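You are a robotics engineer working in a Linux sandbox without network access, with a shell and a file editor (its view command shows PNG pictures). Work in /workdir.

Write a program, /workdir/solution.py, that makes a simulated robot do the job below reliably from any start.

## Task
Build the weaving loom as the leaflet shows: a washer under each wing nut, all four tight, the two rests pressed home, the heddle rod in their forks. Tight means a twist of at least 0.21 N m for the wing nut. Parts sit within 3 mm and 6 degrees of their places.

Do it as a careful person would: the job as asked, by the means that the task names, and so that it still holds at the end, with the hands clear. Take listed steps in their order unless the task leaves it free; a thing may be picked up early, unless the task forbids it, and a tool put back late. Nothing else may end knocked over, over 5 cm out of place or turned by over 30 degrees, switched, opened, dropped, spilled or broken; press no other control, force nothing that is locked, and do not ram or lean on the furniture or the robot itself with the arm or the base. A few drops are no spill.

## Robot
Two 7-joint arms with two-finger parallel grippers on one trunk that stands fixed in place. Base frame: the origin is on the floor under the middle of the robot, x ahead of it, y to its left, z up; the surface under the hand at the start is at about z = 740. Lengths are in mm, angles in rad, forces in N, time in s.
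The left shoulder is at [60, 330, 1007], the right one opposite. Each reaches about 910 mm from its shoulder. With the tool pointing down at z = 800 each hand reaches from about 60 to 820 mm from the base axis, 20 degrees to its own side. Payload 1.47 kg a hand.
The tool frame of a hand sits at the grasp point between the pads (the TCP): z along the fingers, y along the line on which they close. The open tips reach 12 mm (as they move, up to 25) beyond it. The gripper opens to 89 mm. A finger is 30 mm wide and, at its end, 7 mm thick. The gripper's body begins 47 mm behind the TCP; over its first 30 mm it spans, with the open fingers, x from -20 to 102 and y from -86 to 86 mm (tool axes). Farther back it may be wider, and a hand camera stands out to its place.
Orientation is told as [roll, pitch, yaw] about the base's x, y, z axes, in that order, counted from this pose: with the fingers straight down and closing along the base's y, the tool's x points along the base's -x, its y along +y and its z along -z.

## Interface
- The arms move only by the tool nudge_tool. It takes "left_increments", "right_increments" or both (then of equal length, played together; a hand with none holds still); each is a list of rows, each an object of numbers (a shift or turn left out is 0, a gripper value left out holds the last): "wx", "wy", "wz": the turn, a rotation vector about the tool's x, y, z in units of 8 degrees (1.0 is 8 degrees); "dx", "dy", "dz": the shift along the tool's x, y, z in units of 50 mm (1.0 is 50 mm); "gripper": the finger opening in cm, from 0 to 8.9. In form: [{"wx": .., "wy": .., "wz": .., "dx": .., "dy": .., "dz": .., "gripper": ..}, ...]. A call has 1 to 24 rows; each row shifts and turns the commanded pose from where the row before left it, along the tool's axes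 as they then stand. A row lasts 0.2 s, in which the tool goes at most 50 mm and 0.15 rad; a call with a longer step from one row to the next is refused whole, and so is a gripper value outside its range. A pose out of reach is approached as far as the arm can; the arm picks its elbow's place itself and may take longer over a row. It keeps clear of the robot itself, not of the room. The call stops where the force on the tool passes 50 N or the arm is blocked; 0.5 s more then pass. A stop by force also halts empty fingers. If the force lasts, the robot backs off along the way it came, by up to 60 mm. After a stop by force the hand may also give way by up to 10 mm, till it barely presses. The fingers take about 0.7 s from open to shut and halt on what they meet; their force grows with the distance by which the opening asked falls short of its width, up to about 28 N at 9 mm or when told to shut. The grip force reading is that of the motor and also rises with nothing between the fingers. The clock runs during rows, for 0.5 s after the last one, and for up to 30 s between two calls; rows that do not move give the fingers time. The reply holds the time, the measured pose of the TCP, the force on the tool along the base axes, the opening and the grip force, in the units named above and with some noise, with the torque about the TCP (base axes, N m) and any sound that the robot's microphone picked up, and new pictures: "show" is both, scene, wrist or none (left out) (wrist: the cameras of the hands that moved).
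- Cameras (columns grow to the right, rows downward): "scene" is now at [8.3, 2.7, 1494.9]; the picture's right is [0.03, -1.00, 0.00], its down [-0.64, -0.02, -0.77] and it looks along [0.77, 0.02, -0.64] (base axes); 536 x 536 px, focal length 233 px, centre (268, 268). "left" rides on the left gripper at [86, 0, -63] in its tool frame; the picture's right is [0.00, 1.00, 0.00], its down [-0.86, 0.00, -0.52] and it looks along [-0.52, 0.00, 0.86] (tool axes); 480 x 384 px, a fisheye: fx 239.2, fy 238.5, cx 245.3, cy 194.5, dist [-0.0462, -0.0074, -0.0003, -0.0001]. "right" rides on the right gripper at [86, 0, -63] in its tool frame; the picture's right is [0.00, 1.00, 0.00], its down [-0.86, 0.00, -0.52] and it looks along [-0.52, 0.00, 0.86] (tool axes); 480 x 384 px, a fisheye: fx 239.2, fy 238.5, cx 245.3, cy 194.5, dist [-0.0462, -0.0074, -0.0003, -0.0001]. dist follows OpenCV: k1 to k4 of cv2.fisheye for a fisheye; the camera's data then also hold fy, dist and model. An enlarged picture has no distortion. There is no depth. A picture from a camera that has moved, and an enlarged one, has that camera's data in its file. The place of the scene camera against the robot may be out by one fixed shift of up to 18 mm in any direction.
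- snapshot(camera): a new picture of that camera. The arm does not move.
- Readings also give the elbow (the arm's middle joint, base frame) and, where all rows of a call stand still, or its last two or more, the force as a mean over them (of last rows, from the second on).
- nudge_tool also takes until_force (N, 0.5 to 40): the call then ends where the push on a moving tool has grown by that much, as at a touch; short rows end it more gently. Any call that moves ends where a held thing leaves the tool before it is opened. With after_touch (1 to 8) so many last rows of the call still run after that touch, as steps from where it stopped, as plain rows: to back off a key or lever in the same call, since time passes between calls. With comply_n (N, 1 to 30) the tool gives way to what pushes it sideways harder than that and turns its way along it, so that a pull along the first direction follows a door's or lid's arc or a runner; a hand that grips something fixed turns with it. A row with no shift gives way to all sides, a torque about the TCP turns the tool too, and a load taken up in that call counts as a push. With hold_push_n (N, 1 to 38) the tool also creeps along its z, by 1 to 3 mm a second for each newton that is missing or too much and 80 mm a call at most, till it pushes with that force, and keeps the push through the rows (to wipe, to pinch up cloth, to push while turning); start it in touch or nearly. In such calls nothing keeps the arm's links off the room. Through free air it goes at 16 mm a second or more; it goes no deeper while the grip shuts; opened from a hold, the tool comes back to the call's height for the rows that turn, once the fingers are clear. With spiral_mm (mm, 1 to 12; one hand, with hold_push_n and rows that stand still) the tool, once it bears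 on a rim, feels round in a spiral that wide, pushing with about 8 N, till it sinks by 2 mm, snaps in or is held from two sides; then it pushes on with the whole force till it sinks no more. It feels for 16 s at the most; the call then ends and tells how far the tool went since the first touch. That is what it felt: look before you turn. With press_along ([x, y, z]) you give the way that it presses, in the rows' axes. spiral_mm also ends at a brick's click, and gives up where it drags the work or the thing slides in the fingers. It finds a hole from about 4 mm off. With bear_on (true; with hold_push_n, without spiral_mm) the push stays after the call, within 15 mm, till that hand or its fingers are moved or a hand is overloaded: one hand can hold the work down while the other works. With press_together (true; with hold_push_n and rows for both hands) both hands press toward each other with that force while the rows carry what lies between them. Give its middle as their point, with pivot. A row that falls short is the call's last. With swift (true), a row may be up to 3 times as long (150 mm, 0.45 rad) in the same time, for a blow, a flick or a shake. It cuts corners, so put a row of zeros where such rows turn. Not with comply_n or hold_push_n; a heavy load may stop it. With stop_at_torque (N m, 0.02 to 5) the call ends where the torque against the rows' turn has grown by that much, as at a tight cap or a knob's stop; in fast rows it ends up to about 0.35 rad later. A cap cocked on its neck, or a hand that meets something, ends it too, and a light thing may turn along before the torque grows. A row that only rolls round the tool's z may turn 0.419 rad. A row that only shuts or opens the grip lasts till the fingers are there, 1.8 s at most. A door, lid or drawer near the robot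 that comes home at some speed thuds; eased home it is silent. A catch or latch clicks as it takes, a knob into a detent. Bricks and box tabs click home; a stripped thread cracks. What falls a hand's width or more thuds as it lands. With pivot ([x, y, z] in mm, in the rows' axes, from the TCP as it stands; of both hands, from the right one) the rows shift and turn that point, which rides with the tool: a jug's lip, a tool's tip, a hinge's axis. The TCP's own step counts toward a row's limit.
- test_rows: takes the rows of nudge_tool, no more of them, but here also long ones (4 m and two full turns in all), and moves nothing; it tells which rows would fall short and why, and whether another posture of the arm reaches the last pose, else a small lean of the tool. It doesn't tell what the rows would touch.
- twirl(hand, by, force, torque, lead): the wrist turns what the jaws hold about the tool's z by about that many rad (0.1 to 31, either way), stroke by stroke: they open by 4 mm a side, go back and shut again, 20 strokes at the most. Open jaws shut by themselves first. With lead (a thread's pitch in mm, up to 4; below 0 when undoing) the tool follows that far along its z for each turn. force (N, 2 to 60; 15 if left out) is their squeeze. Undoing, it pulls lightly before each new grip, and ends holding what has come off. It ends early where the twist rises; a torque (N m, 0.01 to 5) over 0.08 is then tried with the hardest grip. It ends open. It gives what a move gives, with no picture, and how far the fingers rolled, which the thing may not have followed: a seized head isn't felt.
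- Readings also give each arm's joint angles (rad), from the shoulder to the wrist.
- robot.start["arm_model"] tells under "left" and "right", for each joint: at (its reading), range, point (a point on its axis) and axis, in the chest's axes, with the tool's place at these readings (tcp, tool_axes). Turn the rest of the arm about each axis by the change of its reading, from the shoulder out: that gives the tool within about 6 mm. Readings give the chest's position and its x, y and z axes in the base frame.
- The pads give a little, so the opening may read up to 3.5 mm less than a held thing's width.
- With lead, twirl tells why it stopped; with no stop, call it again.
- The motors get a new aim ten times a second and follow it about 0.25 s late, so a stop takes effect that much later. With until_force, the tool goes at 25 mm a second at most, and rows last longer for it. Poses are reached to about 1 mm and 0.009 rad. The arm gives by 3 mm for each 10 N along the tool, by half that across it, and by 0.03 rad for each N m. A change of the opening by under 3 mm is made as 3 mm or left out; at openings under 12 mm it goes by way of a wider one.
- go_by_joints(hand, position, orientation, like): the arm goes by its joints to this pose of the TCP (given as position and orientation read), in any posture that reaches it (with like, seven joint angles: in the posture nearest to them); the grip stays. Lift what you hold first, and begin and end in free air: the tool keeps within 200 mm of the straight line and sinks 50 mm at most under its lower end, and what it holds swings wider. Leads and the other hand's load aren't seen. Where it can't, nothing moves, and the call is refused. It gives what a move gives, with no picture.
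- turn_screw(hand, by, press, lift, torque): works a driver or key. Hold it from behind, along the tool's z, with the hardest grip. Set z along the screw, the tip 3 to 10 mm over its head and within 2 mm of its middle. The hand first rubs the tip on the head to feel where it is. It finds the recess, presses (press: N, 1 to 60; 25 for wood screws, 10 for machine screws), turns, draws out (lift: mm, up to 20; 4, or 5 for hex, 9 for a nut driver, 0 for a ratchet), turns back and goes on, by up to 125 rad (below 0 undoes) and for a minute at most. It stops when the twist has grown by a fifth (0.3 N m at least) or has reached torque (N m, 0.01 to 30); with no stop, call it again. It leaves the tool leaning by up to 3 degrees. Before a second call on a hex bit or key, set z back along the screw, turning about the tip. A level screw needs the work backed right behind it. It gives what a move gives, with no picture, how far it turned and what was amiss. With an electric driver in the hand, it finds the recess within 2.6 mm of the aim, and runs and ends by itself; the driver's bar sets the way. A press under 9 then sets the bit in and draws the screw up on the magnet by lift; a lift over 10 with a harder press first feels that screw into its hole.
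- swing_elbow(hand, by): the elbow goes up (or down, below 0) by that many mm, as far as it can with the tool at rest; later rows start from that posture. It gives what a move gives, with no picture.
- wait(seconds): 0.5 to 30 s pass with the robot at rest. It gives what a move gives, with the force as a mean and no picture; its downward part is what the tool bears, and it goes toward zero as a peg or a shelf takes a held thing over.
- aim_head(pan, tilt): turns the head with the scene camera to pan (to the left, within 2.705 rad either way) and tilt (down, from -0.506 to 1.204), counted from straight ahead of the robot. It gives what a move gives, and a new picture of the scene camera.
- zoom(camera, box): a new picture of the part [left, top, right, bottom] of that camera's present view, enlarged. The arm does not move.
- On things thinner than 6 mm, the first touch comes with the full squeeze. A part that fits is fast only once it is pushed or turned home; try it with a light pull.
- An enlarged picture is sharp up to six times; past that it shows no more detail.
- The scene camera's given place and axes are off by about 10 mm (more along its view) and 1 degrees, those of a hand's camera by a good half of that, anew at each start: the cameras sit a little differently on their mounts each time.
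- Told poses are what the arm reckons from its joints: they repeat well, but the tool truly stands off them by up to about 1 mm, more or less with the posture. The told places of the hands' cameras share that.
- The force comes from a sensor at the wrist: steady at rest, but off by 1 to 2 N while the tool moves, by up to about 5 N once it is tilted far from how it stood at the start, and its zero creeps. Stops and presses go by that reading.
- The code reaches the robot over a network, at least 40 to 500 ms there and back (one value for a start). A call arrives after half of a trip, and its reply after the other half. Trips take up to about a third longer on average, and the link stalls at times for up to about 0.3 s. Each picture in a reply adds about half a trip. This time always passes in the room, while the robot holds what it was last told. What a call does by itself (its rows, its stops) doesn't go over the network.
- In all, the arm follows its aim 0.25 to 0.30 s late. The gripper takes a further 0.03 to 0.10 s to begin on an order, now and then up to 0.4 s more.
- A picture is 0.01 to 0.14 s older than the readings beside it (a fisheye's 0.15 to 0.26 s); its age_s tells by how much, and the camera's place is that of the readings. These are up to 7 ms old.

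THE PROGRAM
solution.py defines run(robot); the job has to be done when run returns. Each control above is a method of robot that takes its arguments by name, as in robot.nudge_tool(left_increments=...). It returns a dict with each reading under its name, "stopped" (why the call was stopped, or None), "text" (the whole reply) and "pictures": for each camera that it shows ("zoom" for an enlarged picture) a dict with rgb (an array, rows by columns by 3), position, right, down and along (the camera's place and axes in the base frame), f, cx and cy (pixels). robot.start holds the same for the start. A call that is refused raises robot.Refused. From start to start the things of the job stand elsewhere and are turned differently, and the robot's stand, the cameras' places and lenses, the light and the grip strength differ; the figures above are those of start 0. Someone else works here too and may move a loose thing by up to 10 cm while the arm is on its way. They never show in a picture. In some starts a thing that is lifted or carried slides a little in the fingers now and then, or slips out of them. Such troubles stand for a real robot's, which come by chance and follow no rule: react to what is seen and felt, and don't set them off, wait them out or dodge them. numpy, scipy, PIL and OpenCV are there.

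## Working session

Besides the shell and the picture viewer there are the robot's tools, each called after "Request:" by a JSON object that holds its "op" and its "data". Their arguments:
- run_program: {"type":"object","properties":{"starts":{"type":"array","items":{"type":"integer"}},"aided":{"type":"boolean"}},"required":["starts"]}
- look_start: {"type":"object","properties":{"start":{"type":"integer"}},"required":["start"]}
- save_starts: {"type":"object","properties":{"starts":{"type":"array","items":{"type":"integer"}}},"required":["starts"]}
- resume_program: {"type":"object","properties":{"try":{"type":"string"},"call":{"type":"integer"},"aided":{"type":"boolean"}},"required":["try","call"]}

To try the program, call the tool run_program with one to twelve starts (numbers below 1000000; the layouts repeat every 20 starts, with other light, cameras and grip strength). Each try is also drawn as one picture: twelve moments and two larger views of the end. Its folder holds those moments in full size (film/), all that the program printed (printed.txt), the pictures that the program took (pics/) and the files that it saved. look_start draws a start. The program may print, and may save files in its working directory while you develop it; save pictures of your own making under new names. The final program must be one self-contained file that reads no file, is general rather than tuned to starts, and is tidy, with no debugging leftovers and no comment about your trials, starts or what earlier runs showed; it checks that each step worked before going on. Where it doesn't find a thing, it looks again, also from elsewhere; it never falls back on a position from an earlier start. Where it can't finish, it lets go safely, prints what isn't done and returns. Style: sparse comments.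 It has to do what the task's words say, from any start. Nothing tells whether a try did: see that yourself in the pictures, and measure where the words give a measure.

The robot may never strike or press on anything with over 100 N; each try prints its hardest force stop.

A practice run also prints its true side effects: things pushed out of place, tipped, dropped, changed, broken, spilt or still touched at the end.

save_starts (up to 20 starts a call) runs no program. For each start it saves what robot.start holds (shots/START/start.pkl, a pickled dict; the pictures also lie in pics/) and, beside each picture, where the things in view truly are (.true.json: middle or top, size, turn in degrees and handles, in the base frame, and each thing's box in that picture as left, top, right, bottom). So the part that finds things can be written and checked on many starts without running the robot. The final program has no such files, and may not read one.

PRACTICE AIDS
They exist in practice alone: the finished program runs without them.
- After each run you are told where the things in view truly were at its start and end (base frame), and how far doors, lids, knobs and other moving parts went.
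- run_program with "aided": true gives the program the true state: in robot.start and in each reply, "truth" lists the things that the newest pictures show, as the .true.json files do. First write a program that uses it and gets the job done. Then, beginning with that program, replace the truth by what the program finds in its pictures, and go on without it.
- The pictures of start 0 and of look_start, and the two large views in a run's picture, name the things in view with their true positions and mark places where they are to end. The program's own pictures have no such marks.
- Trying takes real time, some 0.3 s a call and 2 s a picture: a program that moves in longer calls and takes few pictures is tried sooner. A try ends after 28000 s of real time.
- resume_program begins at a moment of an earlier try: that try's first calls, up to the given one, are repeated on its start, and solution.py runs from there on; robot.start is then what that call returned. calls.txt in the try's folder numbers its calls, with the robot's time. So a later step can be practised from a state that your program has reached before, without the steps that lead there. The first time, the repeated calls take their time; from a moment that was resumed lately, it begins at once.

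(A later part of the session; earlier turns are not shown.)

```bash
cd /workdir && ls && cat build.sh && cat geom.py
```

```text
__pycache__
base.py
bench.py
build.sh
cal1.py
cal2.py
cal3.py
cal4.py
cal5.py
dev.py
devfit.py
fing.py
fit_nut.py
fit_rest.py
geom.py
hand.py
kin.py
mont.py
parts.py
pics
prog.py
runs
see.py
shots
showlog.py
solution.py
start0
t_col.py
t_det.py
t_mos.py
t_nut.py
tmp
#!/bin/bash
# usage: build.sh files...  -> solution.py
cat "$@" | grep -v '^from \(geom\|parts\|hand\|see\|job\|plan\) import' > solution.py
import numpy as np
import cv2
from scipy.spatial import ConvexHull
from scipy.spatial.transform import Rotation as Rot

UP = np.array([0.0, 0.0, 1.0])


class Trouble(Exception):
    pass


def unit(v):
    v = np.asarray(v, float)
    return v / (np.linalg.norm(v, axis=-1, keepdims=True) + 1e-12)


def turn(vec):
    return Rot.from_rotvec(vec).as_matrix()


def rz(a):
    return turn([0, 0, a])


def angle_of(R):
    return np.arccos(np.clip((np.trace(R) - 1) / 2, -1, 1))


def frame(R=None, p=(0, 0, 0)):
    T = np.eye(4)
    if R is not None:
        T[:3, :3] = R
    T[:3, 3] = p
    return T


def inv(T):
    return frame(T[:3, :3].T, -T[:3, :3].T @ T[:3, 3])


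def apply(T, P):
    return np.asarray(P, float) @ T[:3, :3].T + T[:3, 3]


def wrap(a, period=2 * np.pi):
    return (a + period / 2) % period - period / 2


def box(x, y, z):
    return np.array([[a, b, c] for a in x for b in y for c in z], float)


def ring(r, z, x=0.0, y=0.0, n=32):
    a = np.arange(n) * 2 * np.pi / n
    return np.stack([x + r * np.cos(a), y + r * np.sin(a), np.full(n, float(z))], 1)


def lathe(profile, x=0.0, y=0.0, n=32):
    return np.vstack([ring(r, z, x, y, n) for r, z in profile])


def prism(outline_xz, half_y):
    return np.array([[x, s * half_y, z] for x, z in outline_xz for s in (-1, 1)], float)


class Shape:
    """A union of convex parts, with the rims of its holes as extra edges."""

    def __init__(self, parts, rims=(), tint=None, only=None):
        self.tint, self.only = tint, only
        self.parts = [np.asarray(p, float) for p in parts]
        self.planes, edges, n1, n2, owner = [], [], [], [], []
        first = 0
        for k, p in enumerate(self.parts):
            hull = ConvexHull(p)
            eq = hull.equations
            self.planes.append(eq[np.unique(eq.round(5), axis=0, return_index=True)[1]])
            for f, (tri, near) in enumerate(zip(hull.simplices, hull.neighbors)):
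                for c, g in enumerate(near):
                    if g > f and eq[f, :3] @ eq[g, :3] < 0.9999:
                        edges.append(first + np.delete(tri, c))
                        n1.append(eq[f, :3]), n2.append(eq[g, :3]), owner.append(k)
            first += len(p)
        for pts, normal in rims:
            for i in range(len(pts)):
                edges.append([first + i, first + (i + 1) % len(pts)])
                n1.append(normal), n2.append(normal), owner.append(-1)
            first += len(pts)
        self.V = np.vstack(self.parts + [pts for pts, _ in rims])
        self.E, self.owner = np.array(edges), np.array(owner)
        self.n1, self.n2 = np.array(n1, float), np.array(n2, float)
        self.sharp = ((self.n1 * self.n2).sum(1) < 0.8) | (self.owner < 0)
        self.centres = np.array([p.mean(0) for p in self.parts] + [np.zeros(3)])

    def blocks(self, eye, P, reach=1.0, grow=-0.03):
        """Which of the lines from eye to P, cut off at that share of their length, pass through it."""
        hit = np.zeros(len(P), bool)
        for eq in self.planes:
            start = eq[:, :3] @ eye + eq[:, 3] - grow
            rate = (P - eye) @ eq[:, :3].T
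            t = -start / np.where(np.abs(rate) < 1e-9, 1e-9, rate)
            enter = np.where(rate < 0, t, 0).max(1)
            leave = np.where(rate >= 0, t, reach).min(1)
            hit |= enter < np.minimum(leave, reach)
        return hit

    def surface(self, spacing):
        """Points on its sharp edges and over its faces."""
        rng, points = np.random.default_rng(0), [self.V]
        for a, b in self.V[self.E[self.sharp]]:
            points.append(np.linspace(a, b, int(np.linalg.norm(b - a) / spacing * 2) + 2))
        for part in self.parts:
            corners = part[ConvexHull(part).simplices]
            area = np.linalg.norm(np.cross(corners[:, 1] - corners[:, 0], corners[:, 2] - corners[:, 0]), axis=1) / 2
            faces = rng.choice(len(area), int(area.sum() / spacing ** 2), p=area / area.sum())
            points.append(np.einsum('ni,nij->nj', rng.dirichlet([1, 1, 1], len(faces)), corners[faces]))
        return np.vstack(points)

    def gap(self, P):
        """A lower bound on the distance of each point from it; below 0 inside."""
        return np.min([(P @ eq[:, :3].T + eq[:, 3]).max(1) for eq in self.planes], 0)


class View:
    """A picture with its camera; fix is the camera's true pose in its told frame."""

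    def __init__(self, pic, fix=np.eye(4), cast=(0, 0)):
        self.rgb, self.cast = np.asarray(pic['rgb']), cast
        axes = np.stack([pic['right'], pic['down'], pic['along']], 1)
        self.told = frame(Rot.from_matrix(axes).as_matrix(), pic['position'])
        self.T = self.told @ fix
        self.f = np.array([pic['f'], pic.get('fy', pic['f'])])
        self.c = np.array([pic['cx'], pic['cy']]) - 0.5
        self.k = np.asarray(pic['dist']) if pic.get('model') == 'fisheye' else None
        self.size = np.array(self.rgb.shape[1::-1])
        self.smooth = cv2.GaussianBlur(self.rgb.astype(np.float32), (0, 0), 0.8)
        self.hidden_by = []

    def hues(self, uv):
        """Red over green and green over blue at these pixels, as logarithms, less those of the board."""
        return -np.diff(np.log(sample(self.smooth, uv) + 6), axis=-1) - self.cast

    def bend(self, t):
        return t * (1 + sum(k * t ** (2 * i + 2) for i, k in enumerate(self.k)))

    def pixels(self, Q):
        if self.k is None:
            return self.c + self.f * Q[..., :2] / np.maximum(Q[..., 2:], 1e-3)
        r = np.linalg.norm(Q[..., :2], axis=-1, keepdims=True) + 1e-9
        return self.c + self.f * Q[..., :2] / r * self.bend(np.minimum(np.arctan2(r, Q[..., 2:]), 1.5))

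    def project(self, P):
        return self.pixels(apply(inv(self.T), P))

    def rays(self, uv):
        q = (np.asarray(uv, float) - self.c) / self.f
        if self.k is not None:
            r = np.linalg.norm(q, axis=-1, keepdims=True) + 1e-9
            t = np.linspace(0, 1.5, 300)
            q = q / r * np.tan(np.interp(r, self.bend(t), t))
        return unit(np.concatenate([q, np.ones_like(q[..., :1])], -1)) @ self.T[:3, :3].T

    def on_plane(self, uv, z):
        d = self.rays(uv)
        return self.T[:3, 3] + d * (z - self.T[2, 3]) / np.minimum(d[..., 2:], -1e-3)

    def inside(self, uv, margin=2):
        return ((uv > margin) & (uv < self.size - 1 - margin)).all(-1)

    def sees(self, P, grow=1.5):
        ok = self.inside(self.project(P))
        for shape, T in self.hidden_by:
            back = inv(T)
            ok &= ~shape.blocks(apply(back, self.T[:3, 3]), apply(back, P), grow=grow)
        return ok

    def scale(self, P):
        """Pixels per mm at P."""
        q = apply(inv(self.T), P)
        return self.f[0] / (q[2] if self.k is None else np.linalg.norm(q))


def sample(image, uv):
    flat = uv.reshape(-1, 2).astype(np.float32)
    rows = np.zeros((-(-len(flat) // 1024) * 1024, 2), np.float32)
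    rows[:len(flat)] = flat
    out = cv2.remap(image, rows.reshape(-1, 1024, 2), None, cv2.INTER_LINEAR, borderMode=cv2.BORDER_REPLICATE)
    return out.reshape(len(rows), -1)[:len(flat)].reshape(uv.shape[:-1] + image.shape[2:])


def edge_points(view, shape, T, step=5.0, creases=True):
    """Points on the edges of the shape that the view shows: edge, share along it, picture normal, on the outline."""
    eye = apply(inv(T), view.T[:3, 3])
    A, B = shape.V[shape.E[:, 0]], shape.V[shape.E[:, 1]]
    to_eye = unit(eye - A)
    f1, f2 = (shape.n1 * to_eye).sum(1), (shape.n2 * to_eye).sum(1)
    border = (f1 > 0) != (f2 > 0)
    crease = shape.sharp & (np.minimum(f1, f2) > 0.2) & ((shape.owner < 0) | creases)
    e = np.flatnonzero(border | crease)
    length = np.linalg.norm(view.project(apply(T, A[e])) - view.project(apply(T, B[e])), axis=1)
    count = np.minimum(length, 1500) / step
    marks = np.cumsum(count)
    at = np.arange(0.5, marks[-1]) if len(e) else np.zeros(0)
    k = np.searchsorted(marks, at)
    e, t = e[k], 1 - (marks[k] - at) / count[k]
    P = A[e] + t[:, None] * (B[e] - A[e])
    raised = P + (shape.owner[e] < 0)[:, None] * shape.n1[e]
    keep = view.sees(apply(T, P)) & ~shape.blocks(eye, raised)
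    e, t, P = e[keep], t[keep], P[keep]
    uv = view.project(apply(T, P))
    along = unit(view.project(apply(T, P + 0.1 * unit(B[e] - A[e]))) - uv)
    normal = np.stack([along[:, 1], -along[:, 0]], 1)
    outward = view.project(apply(T, P + 0.1 * unit(P - shape.centres[shape.owner[e]]))) - uv
    normal *= np.where((normal * outward).sum(1) < 0, -1, 1)[:, None]
    outline = border[e] & ~shape.blocks(eye, P, reach=3.0)
    keep = np.ones(len(P), bool) if shape.only is None else shape.only(P, outline)
    return e[keep], t[keep], P[keep], uv[keep], normal[keep], outline[keep]


def find_edges(view, uv, normal, outline, reach, tint=None):
    """The offset along each normal to the picture's edge, and that edge's weight."""
    s = np.arange(-reach - 1.5, reach + 1.51, 0.5)
    along = np.stack([-normal[:, 1], normal[:, 0]], 1)
    at = uv[:, None, None] + s[None, :, None, None] * normal[:, None, None] \
        + np.array([-1.5, 0, 1.5])[None, None, :, None] * along[:, None, None]
    colour = sample(view.smooth, at).mean(2)
    slope = np.linalg.norm(colour[:, 2:] - colour[:, :-2], axis=2)
    score = slope / (colour[:, 1:-1].mean(2) + 40)
    if tint is not None:
        level = tint(colour)
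        fall = np.pad(level[:, :-4] - level[:, 4:], ((0, 0), (1, 1)), 'edge')
        score = np.where(outline[:, None], score * np.clip(fall / 0.15, 0.02, 1), score)
    s = s[1:-1]
    peak = (slope[:, 1:-1] >= slope[:, :-2]) & (slope[:, 1:-1] > slope[:, 2:])
    best = (np.sqrt(score[:, 1:-1]) * peak * np.exp(-0.5 * (s[1:-1] / reach) ** 2)).argmax(1) + 1
    i = np.arange(len(uv))
    a, b, c = slope[i, best - 1], slope[i, best], slope[i, best + 1]
    shift = np.clip(0.25 * (a - c) / np.minimum(a - 2 * b + c, -1e-6), -0.5, 0.5)
    weight = np.clip((score[i, best] - 0.02) / 0.1, 0, 1) * peak[i, best - 1]
    return s[best] + shift, weight


def warm(c):
    return np.log((c[..., 0] + 8) / (c[..., 2] + 8))


def dark(c):
    return -np.log(c.mean(-1) + 8)


def nudged(T, x):
    """T shifted by x[:3] (mm) and turned about its own origin by x[3:6] (0.01 rad), both in the outer axes."""
    return frame(turn(np.asarray(x[3:6]) / 100) @ T[:3, :3], T[:3, 3] + x[:3])


def fit(place, spread, reach, step=4.0, rounds=6):
    """Fits x, which starts at 0 with that spread, so that the shapes of place(x) meet the pictures' edges.

    place(x) lists (view, shape, pose). Returns x and the share of the edges that were met.
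    """
    spread = np.maximum(np.asarray(spread, float), 1e-4)
    x = np.zeros(len(spread))
    met = 0.0
    for done in np.minimum(np.arange(rounds) / max(rounds - 2, 1), 1):
        found, total = [], 0.0
        for k, (view, shape, T) in enumerate(place(x)):
            P, uv, normal, outline = edge_points(view, shape, T, step)[2:]
            if len(P) < 4:
                continue
            wide = np.clip(reach * view.scale(apply(T, P.mean(0))), 2, 70) ** (1 - done) * 2 ** done
            offset, weight = find_edges(view, uv, normal, outline, wide, shape.tint)
            share = np.where(outline, 1.0, 0.5)
            found.append((k, P, uv + offset[:, None] * normal, normal, weight * share, np.full(len(P), wide / 4)))
            total += share.sum()
        if not found:
            return x, 0.0
        weight, width = (np.concatenate([f[i] for f in found]) for i in (4, 5))

        def misses(x):
            items = place(x)
            return np.concatenate([((items[k][0].project(apply(items[k][2], P)) - at) * normal).sum(1)
                                   for k, P, at, normal, _, _ in found])

        r, x0 = misses(x), x.copy()
        J = np.stack([(misses(x + 1e-2 * e) - r) / 1e-2 for e in np.eye(len(x))], 1)
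        for _ in range(6):
            now = r + J @ (x - x0)
            w = weight / (1 + (now / width) ** 2) / (3 * width) ** 2
            x = x - np.linalg.solve(J.T @ (w[:, None] * J) + np.diag(spread ** -2), J.T @ (w * now) + x / spread ** 2)
        met = (np.minimum(3 * weight, 1) * np.where(weight > 0, 1, 0) * (np.abs(r + J @ (x - x0)) < 1.3)).sum() / len(weight)
    return x, met


def refine(views, shape, T, spread, reach, **how):
    x, met = fit(lambda x: [(v, shape, nudged(T, x)) for v in views], spread, reach, **how)
    return nudged(T, x), met
```

```bash
cd /workdir && cat parts.py && cat see.py
```

```text
from geom import *

TABLE_Z, BOARD_Z = 740.0, 749.0
CAMERA = frame(Rot.from_matrix([[0, -0.8562, -0.5168], [1, 0, 0], [0, -0.5168, 0.8562]]).as_matrix(), [86, 0, -63])


def tip_depth(opening):
    """How far the finger tips reach beyond the TCP."""
    return np.sqrt(55 ** 2 - (opening / 2 - 8.94) ** 2) - 29.6


def finger_parts(opening):
    def plate(half, end, radius, y0, y1):
        arc = np.linspace(0, np.pi / 2, 5)
        edge = [(s * (half - radius + radius * np.cos(t)), radius * (np.sin(t) - 1) - end) for s in (-1, 1) for t in arc]
        return np.array([[x, y, z] for x, z in edge + [(-half, -38.4), (half, -38.4)] for y in (y0, y1)])

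    one = [plate(15.92, 0, 3.84, 2.05, 6.94), plate(14.47, 1.37, 2.26, 0, 2.05), plate(7.83, 7.93, 5.84, 6.94, 13.96)]
    return [(p + [0, opening / 2, tip_depth(opening)]) * [1, s, 1] for p in one for s in (1, -1)]


def finger_shape(opening):
    return Shape(finger_parts(opening), tint=dark, only=lambda P, outline: outline & (P[:, 2] > tip_depth(opening) - 32))


def hand_boxes(opening):
    """Boxes (x, y and z ranges, tool axes) that hold the hand."""
    half, tip = opening / 2, tip_depth(opening)
    boxes = [((-21, 38), (-48, 48), (-75, -47)), ((-38, 38), (-48, 48), (-150, -75)),
             ((-20, 20), (-46 - 0.45 * opening, 46 + 0.45 * opening), (-80, -42)),
             ((70, 104), (-17, 17), (-88, -47)), ((20, 86), (-8, 8), (-110, -62))]
    for s in (1, -1):
        for x, y, z in ((16, (half, half + 7), (tip - 39, tip)), (8, (half + 7, half + 14), (tip - 39, tip - 8)),
                        (16, (half, half + 24), (-50, tip - 38))):
            boxes.append(((-x, x), tuple(sorted(s * np.array(y))), z))
    return np.array(boxes, float)


BOARD = Shape([box((-180, 180), (-440, 440), (-9, 0))], tint=lambda c: -warm(c))
STRIP_Y = -245.0
FIXTURES = Shape([box((x - 26, x + 26), (-399, -371), (0, 14)) for x in (-105, 5)]
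                 + [box((-145, 85), (STRIP_Y - 4.75, STRIP_Y + 4.75), (0, 8))],
                 [(ring(3.6, 14, x + s, -385), UP) for x in (-105, 5) for s in (-12, 12)], warm)

STUD_X, HOLE_X, PEG_X = 118.0, 92.0, 12.0
RAIL_H, BEAM_H, STUD_TOP, WASHER_H = 20.0, 16.0, 48.0, 1.6
ALONG_X = frame(turn([0, np.pi / 2, 0]))
WING = np.array([(5.2, 0.9), (12.1, 5.2), (15.9, 12.2), (14.5, 17.4), (9.9, 16.9), (5.0, 7.5)])
PRONG = np.array([(5.5, 22), (20, 22), (20, 38), (10, 38), (5.5, 33)])
NUT_TIP = 12.2

RAIL = Shape([box((-140, 140), (-16, 16), (0, RAIL_H))]
             + [lathe([(3, RAIL_H), (3, STUD_TOP - 1), (2, STUD_TOP)], x, n=20) for x in (-STUD_X, STUD_X)],
             [(ring(3.1, RAIL_H - 0.9, x), UP) for x in (-PEG_X, PEG_X)], warm)
BEAM = Shape([box((-110, 110), (-15, 15), (0, BEAM_H)), box((-55, 55), (-5.5, 5.5), (BEAM_H, 24))],
             [(ring(3.5, BEAM_H, x), UP) for x in (-HOLE_X, HOLE_X)], warm,
             lambda P, outline: (P[:, 2] < BEAM_H + 0.1) & ((np.abs(P[:, 0]) > 60) | (np.abs(P[:, 1]) > 10)))
WASHER = Shape([lathe([(9.03, 0), (9.03, WASHER_H)], n=24)], [(ring(3.33, WASHER_H, n=24), UP)])
NUT = Shape([lathe([(7.2, 0), (6.05, 8)], n=28), prism(WING, 1.25), prism(WING * [-1, 1], 1.25)],
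            [(ring(4.2, 0, n=24), -UP)], tint=warm)
REST = Shape([box((-20, 20), (-8, 8), (0, 23)), prism(PRONG, 8), prism(PRONG * [-1, 1], 8)]
             + [lathe([(2.2, -12), (2.9, -11), (2.9, 0)], x, n=16) for x in (-PEG_X, PEG_X)], tint=warm)
ROD = Shape([apply(ALONG_X, lathe([(r - 0.8, -h), (r, 0.8 - h), (r, h - 0.8), (r - 0.8, h)], n=24))
             for r, h in ((11, 82), (5, 107))], tint=warm)


def ramp(x, low, high):
    return np.clip((x - low) / (high - low), 0, 1)


def brass(h):
    return ramp(h[..., 1] - h[..., 0], 0.2, 0.42)


def light_wood(h):
    return ramp(h.sum(-1), 0.45, 0.65) * ramp(h[..., 1] - h[..., 0], 0, 0.06) * (1 - brass(h))


def dark_wood(h):
    return ramp(h[..., 0], 0.21, 0.32) * ramp(h[..., 0] - h[..., 1], -0.07, -0.01)


class Kind:
    def __init__(self, name, shape, colour, count, spacing):
        self.name, self.shape, self.colour, self.count = name, shape, colour, count
        self.points = shape.surface(spacing)
        self.size = np.ptp(shape.V, axis=0)
        self.middle = shape.V.min(0) + self.size / 2
        self.radius = np.linalg.norm(shape.V - self.middle, axis=1).max()


rail = Kind('rail', RAIL, light_wood, 2, 4.5)
beam = Kind('beam', BEAM, dark_wood, 2, 4.5)
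rod = Kind('heddle rod', ROD, dark_wood, 1, 4.0)
washer = Kind('washer', WASHER, None, 4, 2.5)
nut = Kind('wing nut', NUT, brass, 4, 2.0)
rest = Kind('rest', REST, light_wood, 2, 3.0)
holders = Kind('holders', FIXTURES, light_wood, 1, 3.0)


class Thing:
    def __init__(self, kind, T, built=False):
        self.kind, self.T, self.built = kind, T, built

    @property
    def middle(self):
        return apply(self.T, self.kind.middle)

    @property
    def points(self):
        return apply(self.T, self.kind.points)

    def gap(self, P):
        return self.kind.shape.gap(apply(inv(self.T), np.reshape(P, (-1, 3))))
from parts import *
from functools import lru_cache
from numpy.lib.stride_tricks import sliding_window_view

CELLS = 20


def grid(xs, ys, z):
    x, y = np.meshgrid(xs, ys, indexing='ij')
    return np.stack([x, y, np.full(x.shape, z)], -1)


def silhouette(shape, uv, size):
    """The area that the shape covers, from the pixels of its corners."""
    mask, first = np.zeros(size[::-1], np.uint8), 0
    uv = np.int32(np.clip(uv, -4000, 4000) * 16)
    for part in shape.parts:
        cv2.fillConvexPoly(mask, cv2.convexHull(uv[first:first + len(part)]), 1, shift=4)
        first += len(part)
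    return mask


def covered(view, items, uv, grow=1):
    """Which of these pixels show one of the (shape, pose) items."""
    mask = np.zeros(view.size[::-1], np.uint8)
    for shape, T in items:
        corners = apply(T, shape.V)
        if apply(inv(view.T), corners)[:, 2].min() > 5:
            mask |= silhouette(shape, view.project(corners), view.size)
    return sample(cv2.dilate(mask, np.ones((2 * grow + 1,) * 2, np.uint8)), uv) > 0


def evidence(view, kind, P, known):
    """For each point: 1 where the view shows the kind's colour, -1 where it shows another, 0 where it cannot tell."""
    uv = view.project(P)
    level = 2 * kind.colour(view.hues(uv)) - 1
    alike = covered(view, [(t.kind.shape, t.T) for t in known if t.kind.colour is kind.colour], uv, 2)
    behind = covered(view, [(t.kind.shape, t.T) for t in known] + view.hidden_by[:1], uv)
    return np.float32(np.where(behind, np.maximum(level, 0), level) * (view.inside(uv) & ~alike))


def top_view(views, P, level):
    """A map over the points, each taken from the view that has it nearest and most in the middle."""
    out, best = np.full(P.shape[:2], -1, np.float32), np.zeros(P.shape[:2])
    for view in views:
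        uv = view.project(P)
        worth = view.inside(uv) * (1.3 - np.abs(2 * uv / view.size - 1).max(-1)) / ((P - view.T[:3, 3]) ** 2).sum(-1) ** 2
        use = worth > best
        use[use] = ~covered(view, view.hidden_by[:1], uv[use]) if use.any() else False
        if use.any():
            out[use], best[use] = level(view, P[use]), worth[use]
    return out


def best_bar(level, P, length, width, yaws, rim=8.0):
    """Score, place and yaw of the rectangle that stands out most on the map."""
    cell = P[1, 0, 0] - P[0, 0, 0]
    n = int(np.hypot(length, width) / 2 + rim) // int(cell) + 1
    spread = grid(*[np.arange(-n, n + 1) * cell] * 2, 0)
    found = []
    for yaw in yaws:
        outside = (np.abs(spread @ rz(yaw))[..., :2] - [length / 2, width / 2]).max(-1)
        inner, outer = outside < 0, (outside > 3) & (outside < 3 + rim)
        score = cv2.filter2D(level, -1, np.float32(inner / inner.sum() - 0.4 * outer / outer.sum()), borderType=cv2.BORDER_REPLICATE)
        found.append((score.max() / 1.4, P[np.unravel_index(score.argmax(), score.shape)], yaw))
    return max(found, key=lambda f: f[0])


@lru_cache(None)
def templates(kind):
    """The kind's silhouettes in all its turns, as a camera 200 mm away sees them."""
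    i = np.arange(220) + 0.5
    tilt, around = np.arccos(1 - 2 * i / len(i)), np.pi * (1 + 5 ** 0.5) * i
    turns = np.concatenate([Rot.from_euler('ZYZ', np.stack([around, tilt, np.full(len(i), roll)], 1)).as_matrix()
                            for roll in np.arange(14) * np.pi / 14])
    masks = []
    for R in turns:
        corners = (kind.shape.V - kind.middle) @ R.T
        uv = corners[:, :2] * 200 / (200 + corners[:, 2:]) * CELLS / kind.radius + CELLS
        fine = silhouette(kind.shape, 2 * uv + 0.5, (4 * CELLS + 2,) * 2)
        masks.append(fine.reshape(2 * CELLS + 1, 2, -1, 2).sum((1, 3), dtype=np.uint8).ravel())
    return turns, np.array(masks)


def same_turn(A, B, within):
    return min(angle_of(A.T @ B), angle_of(A.T @ B @ rz(np.pi))) < within


def match(view, kind, middle, known, slack=8.0, keep=10):
    """The poses near that point whose silhouettes best cover the kind's colour."""
    along = unit(middle - view.T[:3, 3])
    right = unit(np.cross(view.T[:3, 1], along))
    axes = np.stack([right, np.cross(along, right), along], 1)
    cell = kind.radius / CELLS
    n = int(slack / cell) + 1
    spread = grid(*[np.arange(-CELLS - n, CELLS + n + 1) * cell] * 2, 0).transpose(1, 0, 2)
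    patch = evidence(view, kind, middle + spread @ axes.T, known)
    windows = sliding_window_view(patch, (2 * CELLS + 1,) * 2).reshape((2 * n + 1) ** 2, -1).T
    turns, masks = templates(kind)
    scores = np.vstack([np.float32(chunk) @ windows for chunk in np.array_split(masks, 8)])
    poses = []
    for k in np.argsort(-scores.max(1))[:400]:
        R = axes @ turns[k]
        if not any(same_turn(R, T[:3, :3], 0.4) for T in poses):
            row, column = divmod(scores[k].argmax(), 2 * n + 1)
            poses.append(frame(R, middle + axes @ [column - n, row - n, 0] * cell - R @ kind.middle))
            if len(poses) == keep:
                break
    return poses


def agreement(view, thing, known):
    """How well the thing's silhouette and the patch of its colour overlap, from 0 to 1."""
    kind, eye = thing.kind, view.T[:3, 3]
    across = unit(np.cross(view.T[:3, 1], thing.middle - eye))
    axes = np.stack([across, unit(np.cross(thing.middle - eye, across)), np.zeros(3)])
    P = thing.middle + grid(*[np.linspace(-1.15, 1.15, 70) * kind.radius] * 2, 0) @ axes
    level = evidence(view, kind, P, known)
    inside = covered(view, [(kind.shape, thing.T)], view.project(P), 0)
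    near = cv2.dilate(np.uint8(inside), np.ones((13, 13), np.uint8)) > 0
    hit, empty, left = level[inside].clip(0).sum(), -level[inside].clip(None, 0).sum(), level[near & ~inside].clip(0).sum()
    return hit / (hit + empty + 0.5 * left + 0.1 * inside.sum() + 1e-6)


def ring_map(view, P):
    """How much a washer's two rims stand out around each point of the map."""
    cell = P[1, 0, 0] - P[0, 0, 0]
    uv = view.project(P)
    shade = np.log(sample(view.smooth, uv) + 15)
    r = np.linalg.norm(grid(*[np.arange(-int(13 / cell), int(13 / cell) + 1) * cell] * 2, 0), axis=-1)

    def step(a, b):
        return cv2.filter2D(shade, -1, np.float32(a / a.sum() - b / b.sum()))

    outer, inner = step((r > 7) & (r < 8.6), (r > 9.6) & (r < 11.2)), step((r > 3.9) & (r < 5.5), r < 2.8)
    body = np.float32((r > 4.2) & (r < 8.2))
    mean = cv2.filter2D(shade, -1, body / body.sum())
    mottle = np.sqrt(np.maximum(cv2.filter2D(shade ** 2, -1, body / body.sum()) - mean ** 2, 0).sum(-1))
    return np.minimum(np.linalg.norm(outer, axis=-1), np.linalg.norm(inner, axis=-1)) / (mottle + 0.05) * view.inside(uv, 20)
```

```bash
cd /workdir && cat bench.py && cat hand.py
```

```text
from see import *

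FLAT = np.array([1, 1, 0.3, 0.02, 0.02, 1])


class Bench:
    """The board and the things on the table, as they were last seen."""

    def __init__(self, views):
        P = grid(np.arange(250, 1000, 6.0), np.arange(-650, 800, 6.0), BOARD_Z)
        level = top_view(views, P, lambda view, P: np.clip(-5 * view.hues(view.project(P)).sum(-1) - 0.3, -1, 1))
        score, place, yaw = best_bar(level, P, 360, 880, np.radians(np.arange(-12, 13, 2)), rim=30)
        if score < 0.2:
            raise Trouble('the board is not in sight')
        self.holders = Thing(holders, frame(rz(yaw), place), built=True)
        self.things = [self.holders]

    @property
    def board(self):
        return self.holders.T

    def cast(self, view):
        """The board's hues in that view."""
        P = apply(self.board, grid(np.linspace(-160, 160, 30), np.linspace(-420, 420, 70), 0).reshape(-1, 3))
        hues = view.hues(view.project(P[view.sees(P)])) + view.cast
        return np.median(hues[hues.sum(1) < np.percentile(hues.sum(1), 75)], 0)

    def all(self, kind, built=None):
        return [t for t in self.things if t.kind is kind and built in (None, t.built)]

    def near(self, point, distance, skip=()):
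        return [t for t in self.things if t not in skip and t.gap(point)[0] < distance]

    def ground(self, P, margin=0.0):
        on_board = (np.abs(apply(inv(self.board), P)[..., :2]) < [180 + margin, 440 + margin]).all(-1)
        return np.where(on_board, BOARD_Z, TABLE_Z)

    def height_over_support(self, thing):
        P = thing.points
        height = (P[:, 2] - self.ground(P, -0.8)).min()
        for other in self.near(thing.middle, thing.kind.radius, [thing]):
            if other.gap(P).min() < 3:
                height = min([height] + [h for h in np.arange(-6, 3.1, 0.5) if other.gap(P - h * UP).min() < -0.7][:1])
        return height

    def fit(self, views, thing, spread, reach, **how):
        """The thing's pose after a fit to the edges in these views, and the share of its edges that were met."""
        others = [(t.kind.shape, t.T) for t in self.near(thing.middle, thing.kind.radius + 50, [thing])]
        views = [v for v in views if v.inside(v.project(thing.points[::20])).any()]
        for view in views:
            view.hidden_by[1:] = others
        centred = frame(p=thing.middle)
        local = inv(centred) @ thing.T
        x, met = fit(lambda x: [(v, thing.kind.shape, nudged(centred, x) @ local) for v in views], spread, reach, **how)
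        for view in views:
            view.hidden_by[1:] = []
        return nudged(centred, x) @ local, met

    def set_down(self, thing, view, limit):
        """Slides the thing along the line of sight until it bears on what is under it."""
        sight = unit(thing.middle - view.T[:3, 3])
        height = self.height_over_support(thing)
        if abs(height) < limit and sight[2] < -0.4:
            thing.T = frame(p=-sight * height / sight[2]) @ thing.T
            return 0.0
        return height

    def best_pose(self, view, kind, middle, skip=(), slack=8.0, held=False):
        """The small part of that kind near the point, in whichever way it lies, and how sure that is."""
        known = self.near(middle, 90, skip)
        found = []
        for T in match(view, kind, middle, known, slack):
            thing = Thing(kind, T)
            if not held:
                self.set_down(thing, view, 12)
            thing.T, met = self.fit([view], thing, [3, 3, 3, 20, 20, 20], 0.09 * kind.radius, step=6, rounds=5)
            found.append((met * agreement(view, thing, known), thing))
        ranked = []
        for _, thing in sorted(found, key=lambda f: -f[0])[:3]:
            thing.T, met = self.fit([view], thing, [4, 4, 4, 10, 10, 10], 1.2)
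            off = 0 if held else self.set_down(thing, view, 5)
            ranked.append((met * agreement(view, thing, known) * (0.6 if off else 1), thing))
        return max(ranked, key=lambda f: f[0])[::-1]

    def search(self, views, kind, count, corner, extent):
        """Looks in that stretch of the table for so many more things of the kind, and adds those that it finds."""
        cell = 3.0 if kind.radius > 60 else 1.5
        height = {rail: 17, beam: 14, rod: 11}.get(kind, 7)
        P = grid(*(np.arange(c, c + e, cell) for c, e in zip(corner, extent)), BOARD_Z + height)
        finder = self.find_bars if kind.radius > 60 else self.find_washers if kind is washer else self.find_small
        found = []
        for thing in finder(views, kind, P) if count else ():
            self.things.append(thing)
            found.append(thing)
            if len(found) == count:
                break
        return found

    def colour_map(self, views, kind, P):
        return top_view(views, P, lambda view, P: evidence(view, kind, P, self.things))

    def find_bars(self, views, kind, P):
        level = self.colour_map(views, kind, P)
        length = 170 if kind is rod else kind.size[0]
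        for _ in range(5):
            score, place, yaw = best_bar(level, P, length, kind.size[1], np.radians(np.arange(0, 180, 4)))
            if score < 0.35:
                return
            thing = Thing(kind, frame(rz(yaw), [*place[:2], self.ground(place) - kind.shape.V[:, 2].min()]))
            thing.T, _ = self.fit(views, thing, [8, 8, 1, 0.5, 0.5, 5], 8, step=8)
            thing.T, met = self.fit(views, thing, [4, 4, 3, 3, 3, 2], 3, step=8)
            if met > 0.4:
                yield thing
            level[thing.gap(P * [1, 1, 0] + thing.middle * UP).reshape(level.shape) < 6] = 0

    def view_of(self, views, point):
        def worth(view):
            rim = (np.abs(2 * view.project(point) / view.size - 1).max() + 70 * view.scale(point) / view.size[0])
            return view.sees(point[None])[0] * view.scale(point) * min(1, 2 - rim) ** 4 * unit(view.T[:3, 3] - point)[2]
        return max(views, key=worth)

    def find_small(self, views, kind, P):
        level = self.colour_map(views, kind, P).clip(0)
        disc = cv2.getStructuringElement(cv2.MORPH_ELLIPSE, (int(1.05 * kind.radius) | 1,) * 2).astype(np.float32)
        doubtful = []
        for _ in range(kind.count + 4):
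            share = cv2.filter2D(level, -1, disc / disc.sum())
            if share.max() < 0.1:
                break
            place = P[np.unravel_index(share.argmax(), share.shape)]
            view = self.view_of(views, place)
            thing, sure = self.best_pose(view, kind, place, slack=0.4 * kind.radius)
            if sure > 0.35:
                level[covered(view, [(kind.shape, thing.T)], view.project(P), int(4 * view.scale(place)))] = 0
                yield thing
            else:
                level[np.linalg.norm(P - place, axis=-1) < 0.8 * kind.radius] = 0
                doubtful.append((sure, thing))
        for sure, thing in sorted(doubtful, key=lambda f: -f[0]):
            if sure > 0.1:
                yield thing

    def find_washers(self, views, kind, P):
        peaks = []
        for view in views:
            corners = view.on_plane(box((0, view.size[0]), (0, view.size[1]), (0,))[:, :2], P[0, 0, 2])
            low, high = np.maximum(corners.min(0), P[0, 0]), np.minimum(corners.max(0), P[-1, -1])
            if (high - low)[:2].min() > 30:
                Q = grid(np.arange(low[0], high[0], 0.8), np.arange(low[1], high[1], 0.8), P[0, 0, 2])
                score = ring_map(view, Q)
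                tops = (score == cv2.dilate(score, np.ones((15, 15), np.uint8))) & (score > 0.6)
                peaks += [(s, p, view) for s, p in zip(score[tops], Q[tops])]
        for _, place, view in sorted(peaks, key=lambda f: -f[0])[:30]:
            thing = Thing(kind, frame(self.board[:3, :3], place))
            self.set_down(thing, view, 20)
            if all(np.linalg.norm((t.middle - thing.middle)[:2]) > 9 for t in self.all(washer)):
                thing.T, met = self.fit([view], thing, [3, 3, 0.3, 0, 0, 0], 2, step=2)
                if met > 0.6:
                    yield thing
from parts import *

DOWN = np.diag([-1.0, 1.0, -1.0])
LIKED = np.array([0.3, 0.4, 0.0, 1.3, 0.0, 0.9, 0.0])


def pointing(yaw, pitch=0.0, roll=0.0):
    """Tool axes: at yaw 0 the camera is on the far side; pitch leans the hand back from its camera, roll sideways."""
    return rz(yaw + np.pi) @ DOWN @ turn([0, pitch, 0]) @ turn([roll, 0, 0])


def lifted(T, height):
    return frame(T[:3, :3], T[:3, 3] + height * UP)


class Arm:
    def __init__(self, model, chest):
        self.at, self.range = np.array(model['at']), np.array(model['range'])
        self.point, self.axis = np.array(model['point']) + chest, unit(model['axis'])
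        self.tool = frame(Rot.from_matrix(np.transpose(model['tool_axes'])).as_matrix(), np.add(model['tcp'], chest))
        self.shoulder = self.point[0]
        self.wrist = apply(inv(self.tool), self.point[5])
        self.span = 648.9

    def forward(self, q):
        T, points, axes = np.eye(4), [], []
        for R, p, a in zip(turn(self.axis * (q - self.at)[:, None]), self.point, self.axis):
            points.append(T[:3, :3] @ p + T[:3, 3]), axes.append(T[:3, :3] @ a)
            T = T @ frame(R, p - R @ p)
        return T @ self.tool, np.array(points), np.array(axes)

    def slack(self, T):
        """How much farther the arm could stretch at this pose."""
        z = T[:3, 2]
        d = T[:3, 3] + z * self.wrist[2] - self.shoulder
        return self.span - np.hypot(d @ z, np.linalg.norm(d - (d @ z) * z) - np.hypot(*self.wrist[:2]))

    def solve(self, goal, q, liked=None, rounds=60):
        q = np.array(q, float)
        for i in range(rounds):
            T, points, axes = self.forward(q)
            e = np.r_[(goal[:3, 3] - T[:3, 3]) / 300, Rot.from_matrix(goal[:3, :3] @ T[:3, :3].T).as_rotvec()]
            settling = liked is not None and i < rounds // 2
            if not settling and np.linalg.norm(e) < 1e-3:
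                return q
            J = np.vstack([np.cross(axes, T[:3, 3] - points).T / 300, axes.T])
            back = J.T @ np.linalg.inv(J @ J.T + 5e-4 * np.eye(6))
            d = back @ e
            if settling:
                d += 0.3 * (np.eye(7) - back @ J) @ (liked - q)
            q = np.clip(q + d / max(1, np.abs(d).max() / 0.4), self.range[:, 0] + 0.05, self.range[:, 1] - 0.05)
        return None

    def posture(self, goal):
        """Joint angles for the pose with the elbow up, or None."""
        return self.solve(goal, LIKED, LIKED) if self.slack(goal) > 3 else None


class Hand:
    def __init__(self, robot, state, name):
        self.robot, self.state, self.name = robot, state, name
        self.side = 1 if name == 'left' else -1
        self.arm = Arm(robot.start['arm_model'][name], robot.start['chest position'])
        self.lens = View(robot.start['pictures'][name])
        self.fix = np.eye(4)
        self.aim = self.pose
        self.rested = True

    def reading(self, what):
        return np.array(self.state[f'{self.name}_{what}'], float)

    @property
    def pose(self):
        return frame(Rot.from_euler('xyz', self.reading('orientation')).as_matrix() @ DOWN, self.reading('position'))

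    @property
    def opening(self):
        return float(self.reading('gripper_width'))

    def call(self, control, **args):
        reply = getattr(self.robot, control)(**args)
        self.state.update(reply)
        off = inv(self.aim) @ self.pose
        if reply['stopped'] or np.linalg.norm(off[:3, 3]) > 2.5 or angle_of(off[:3, :3]) > 0.025:
            self.aim = self.pose
        self.rested = control == 'wait'
        return reply

    def play(self, rows, **how):
        return self.call('nudge_tool', **{f'{self.name}_increments': rows}, **how)

    def way(self, start, goal, step, spin=None):
        """Poses along a straight line; the turn about the tool's z goes the way that the wrist has room for."""
        lean = np.cross(start[:3, 2], goal[:3, 2])
        lean = unit(lean) * np.arctan2(np.linalg.norm(lean), start[:3, 2] @ goal[:3, 2])
        rest = (turn(lean) @ start[:3, :3]).T @ goal[:3, :3]
        roll = np.arctan2(rest[1, 0], rest[0, 0])
        if spin is not None:
            roll = spin + wrap(roll - spin)
        shift = goal[:3, 3] - start[:3, 3]
        n = int(np.ceil(max(np.linalg.norm(shift) / step, np.hypot(np.linalg.norm(lean), roll) / 0.14, 1e-3)))
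        return [frame(turn(lean * s) @ start[:3, :3] @ rz(roll * s), start[:3, 3] + shift * s)
                for s in np.arange(1, n + 1) / n]

    def follow(self, poses, pause=0, opening=None, **how):
        """Plays the poses, then that many still rows; tells whether something stopped the hand."""
        poses = poses + poses[-1:] * pause
        for i in range(0, len(poses), 24):
            rows = []
            for T in poses[i:i + 24]:
                d = inv(self.aim) @ T
                values = np.r_[d[:3, 3] / 50, Rot.from_matrix(d[:3, :3]).as_rotvec() / np.radians(8)].round(6)
                rows.append(dict(zip(('dx', 'dy', 'dz', 'wx', 'wy', 'wz'), map(float, values))))
                self.aim = T
            if opening is not None and i == 0:
                rows[0]['gripper'] = float(np.clip(opening, 0, 89)) / 10
            if self.play(rows, **how)['stopped']:
                return True
        self.rested = pause > 1
        return False

    def move(self, *goals, step=45.0, spin=None, **how):
        poses = [self.aim]
        for goal in goals:
            poses += self.way(poses[-1], goal, step, spin)
        return self.follow(poses[1:], **how)

    def settle(self, goal, within=0.3, lever=30.0):
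        """Works off what the joints leave short of the pose."""
        for _ in range(4):
            off = goal[:3, :3] @ self.pose[:3, :3].T
            miss = goal[:3, 3] - self.pose[:3, 3]
            if max(np.linalg.norm(miss), lever * angle_of(off)) < within:
                break
            self.move(frame(off @ self.aim[:3, :3], self.aim[:3, 3] + miss), pause=1)

    def shift(self, by, step=12.0, **how):
        return self.move(frame(self.aim[:3, :3], self.aim[:3, 3] + by), step=step, **how)

    def jump(self, goal):
        q = self.arm.posture(goal)
        if q is None:
            raise Trouble(f'the {self.name} hand cannot reach {goal[:3, 3].round()}')
        self.call('go_by_joints', hand=self.name, position=goal[:3, 3].tolist(), like=q.tolist(),
                  orientation=Rot.from_matrix(goal[:3, :3] @ DOWN).as_euler('xyz').tolist())
        self.aim = self.pose

    def grip(self, opening):
        self.play([{'gripper': float(np.clip(opening, 0, 89)) / 10}])
        self.rested = True
        return self.opening

    def rest(self):
        if not self.rested:
            self.follow([self.aim])
            self.rested = True

    def view(self, picture):
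        view = View(picture, self.fix)
        view.tool = view.told @ inv(CAMERA)
        view.hidden_by = [(Shape([box(*b) for b in hand_boxes(self.opening)[[0, 2, 5, 6, 7, 8, 9, 10]]]), view.tool)]
        return view

    def zoom(self, left, top, right, bottom):
        self.rest()
        reply = self.robot.zoom(camera=self.name, box=[int(left), int(top), int(right), int(bottom)])
        return self.view(reply['pictures']['zoom'])

    def snapshot(self):
        self.rest()
        return self.view(self.robot.snapshot(camera=self.name)['pictures'][self.name])

    def look(self, points, margin=8.0):
        """An enlarged picture that holds these points with a margin in mm."""
        self.rest()
        self.lens.T = self.pose @ CAMERA @ self.fix
        points = np.reshape(points, (-1, 3))
        uv = self.lens.project(points)
        half = np.clip(np.ptp(uv, axis=0).max() / 2 + margin * self.lens.scale(points.mean(0)), 36, 150)
        centre = np.clip((uv.min(0) + uv.max(0)) / 2, half, self.lens.size - half)
        return self.zoom(*(centre - half), *(centre + half))

    def calibrate(self):
        """Finds how the camera sits on its mount from the outlines of the fingers."""
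        self.jump(frame(pointing(-self.side * np.pi / 2, 0.85), [370, 400 * self.side, 880]))
        self.finger_views = []
        for opening, area in ((89, (120, 134, 370, 384)), (50, (150, 194, 340, 384)), (20, (160, 200, 330, 370))):
            self.grip(opening)
            view = self.zoom(*area)
            view.hidden_by = []
            self.finger_views.append((view, finger_shape(self.opening)))
        best = max((self.fit_mount([], fix=frame(p=[x, y, 0]), reach=9)
                    for x, y in ((0, 0), (6, 0), (-6, 0), (0, 7), (0, -7))), key=lambda found: found[-1])
        self.fix, _, met = self.fit_mount([], best[0], reach=1)
        return met

    def fit_mount(self, board_views, fix, board=np.eye(4), reach=1.0):
        def place(x):
            to_told = inv(nudged(fix, x))
            items = [(v, shape, v.T @ to_told @ inv(CAMERA)) for v, shape in self.finger_views]
            moved = nudged(board, np.r_[x[6:8], 0, 0, 0, x[8]])
            return items + [(v, shape, v.T @ to_told @ inv(v.told) @ moved) for v in board_views for shape in (BOARD, FIXTURES)]

        x, met = fit(place, [8, 8, 8, 1, 1, 1, 5, 5, 1], reach, rounds=7)
        return nudged(fix, x), nudged(board, np.r_[x[6:8], 0, 0, 0, x[8]]), met
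```

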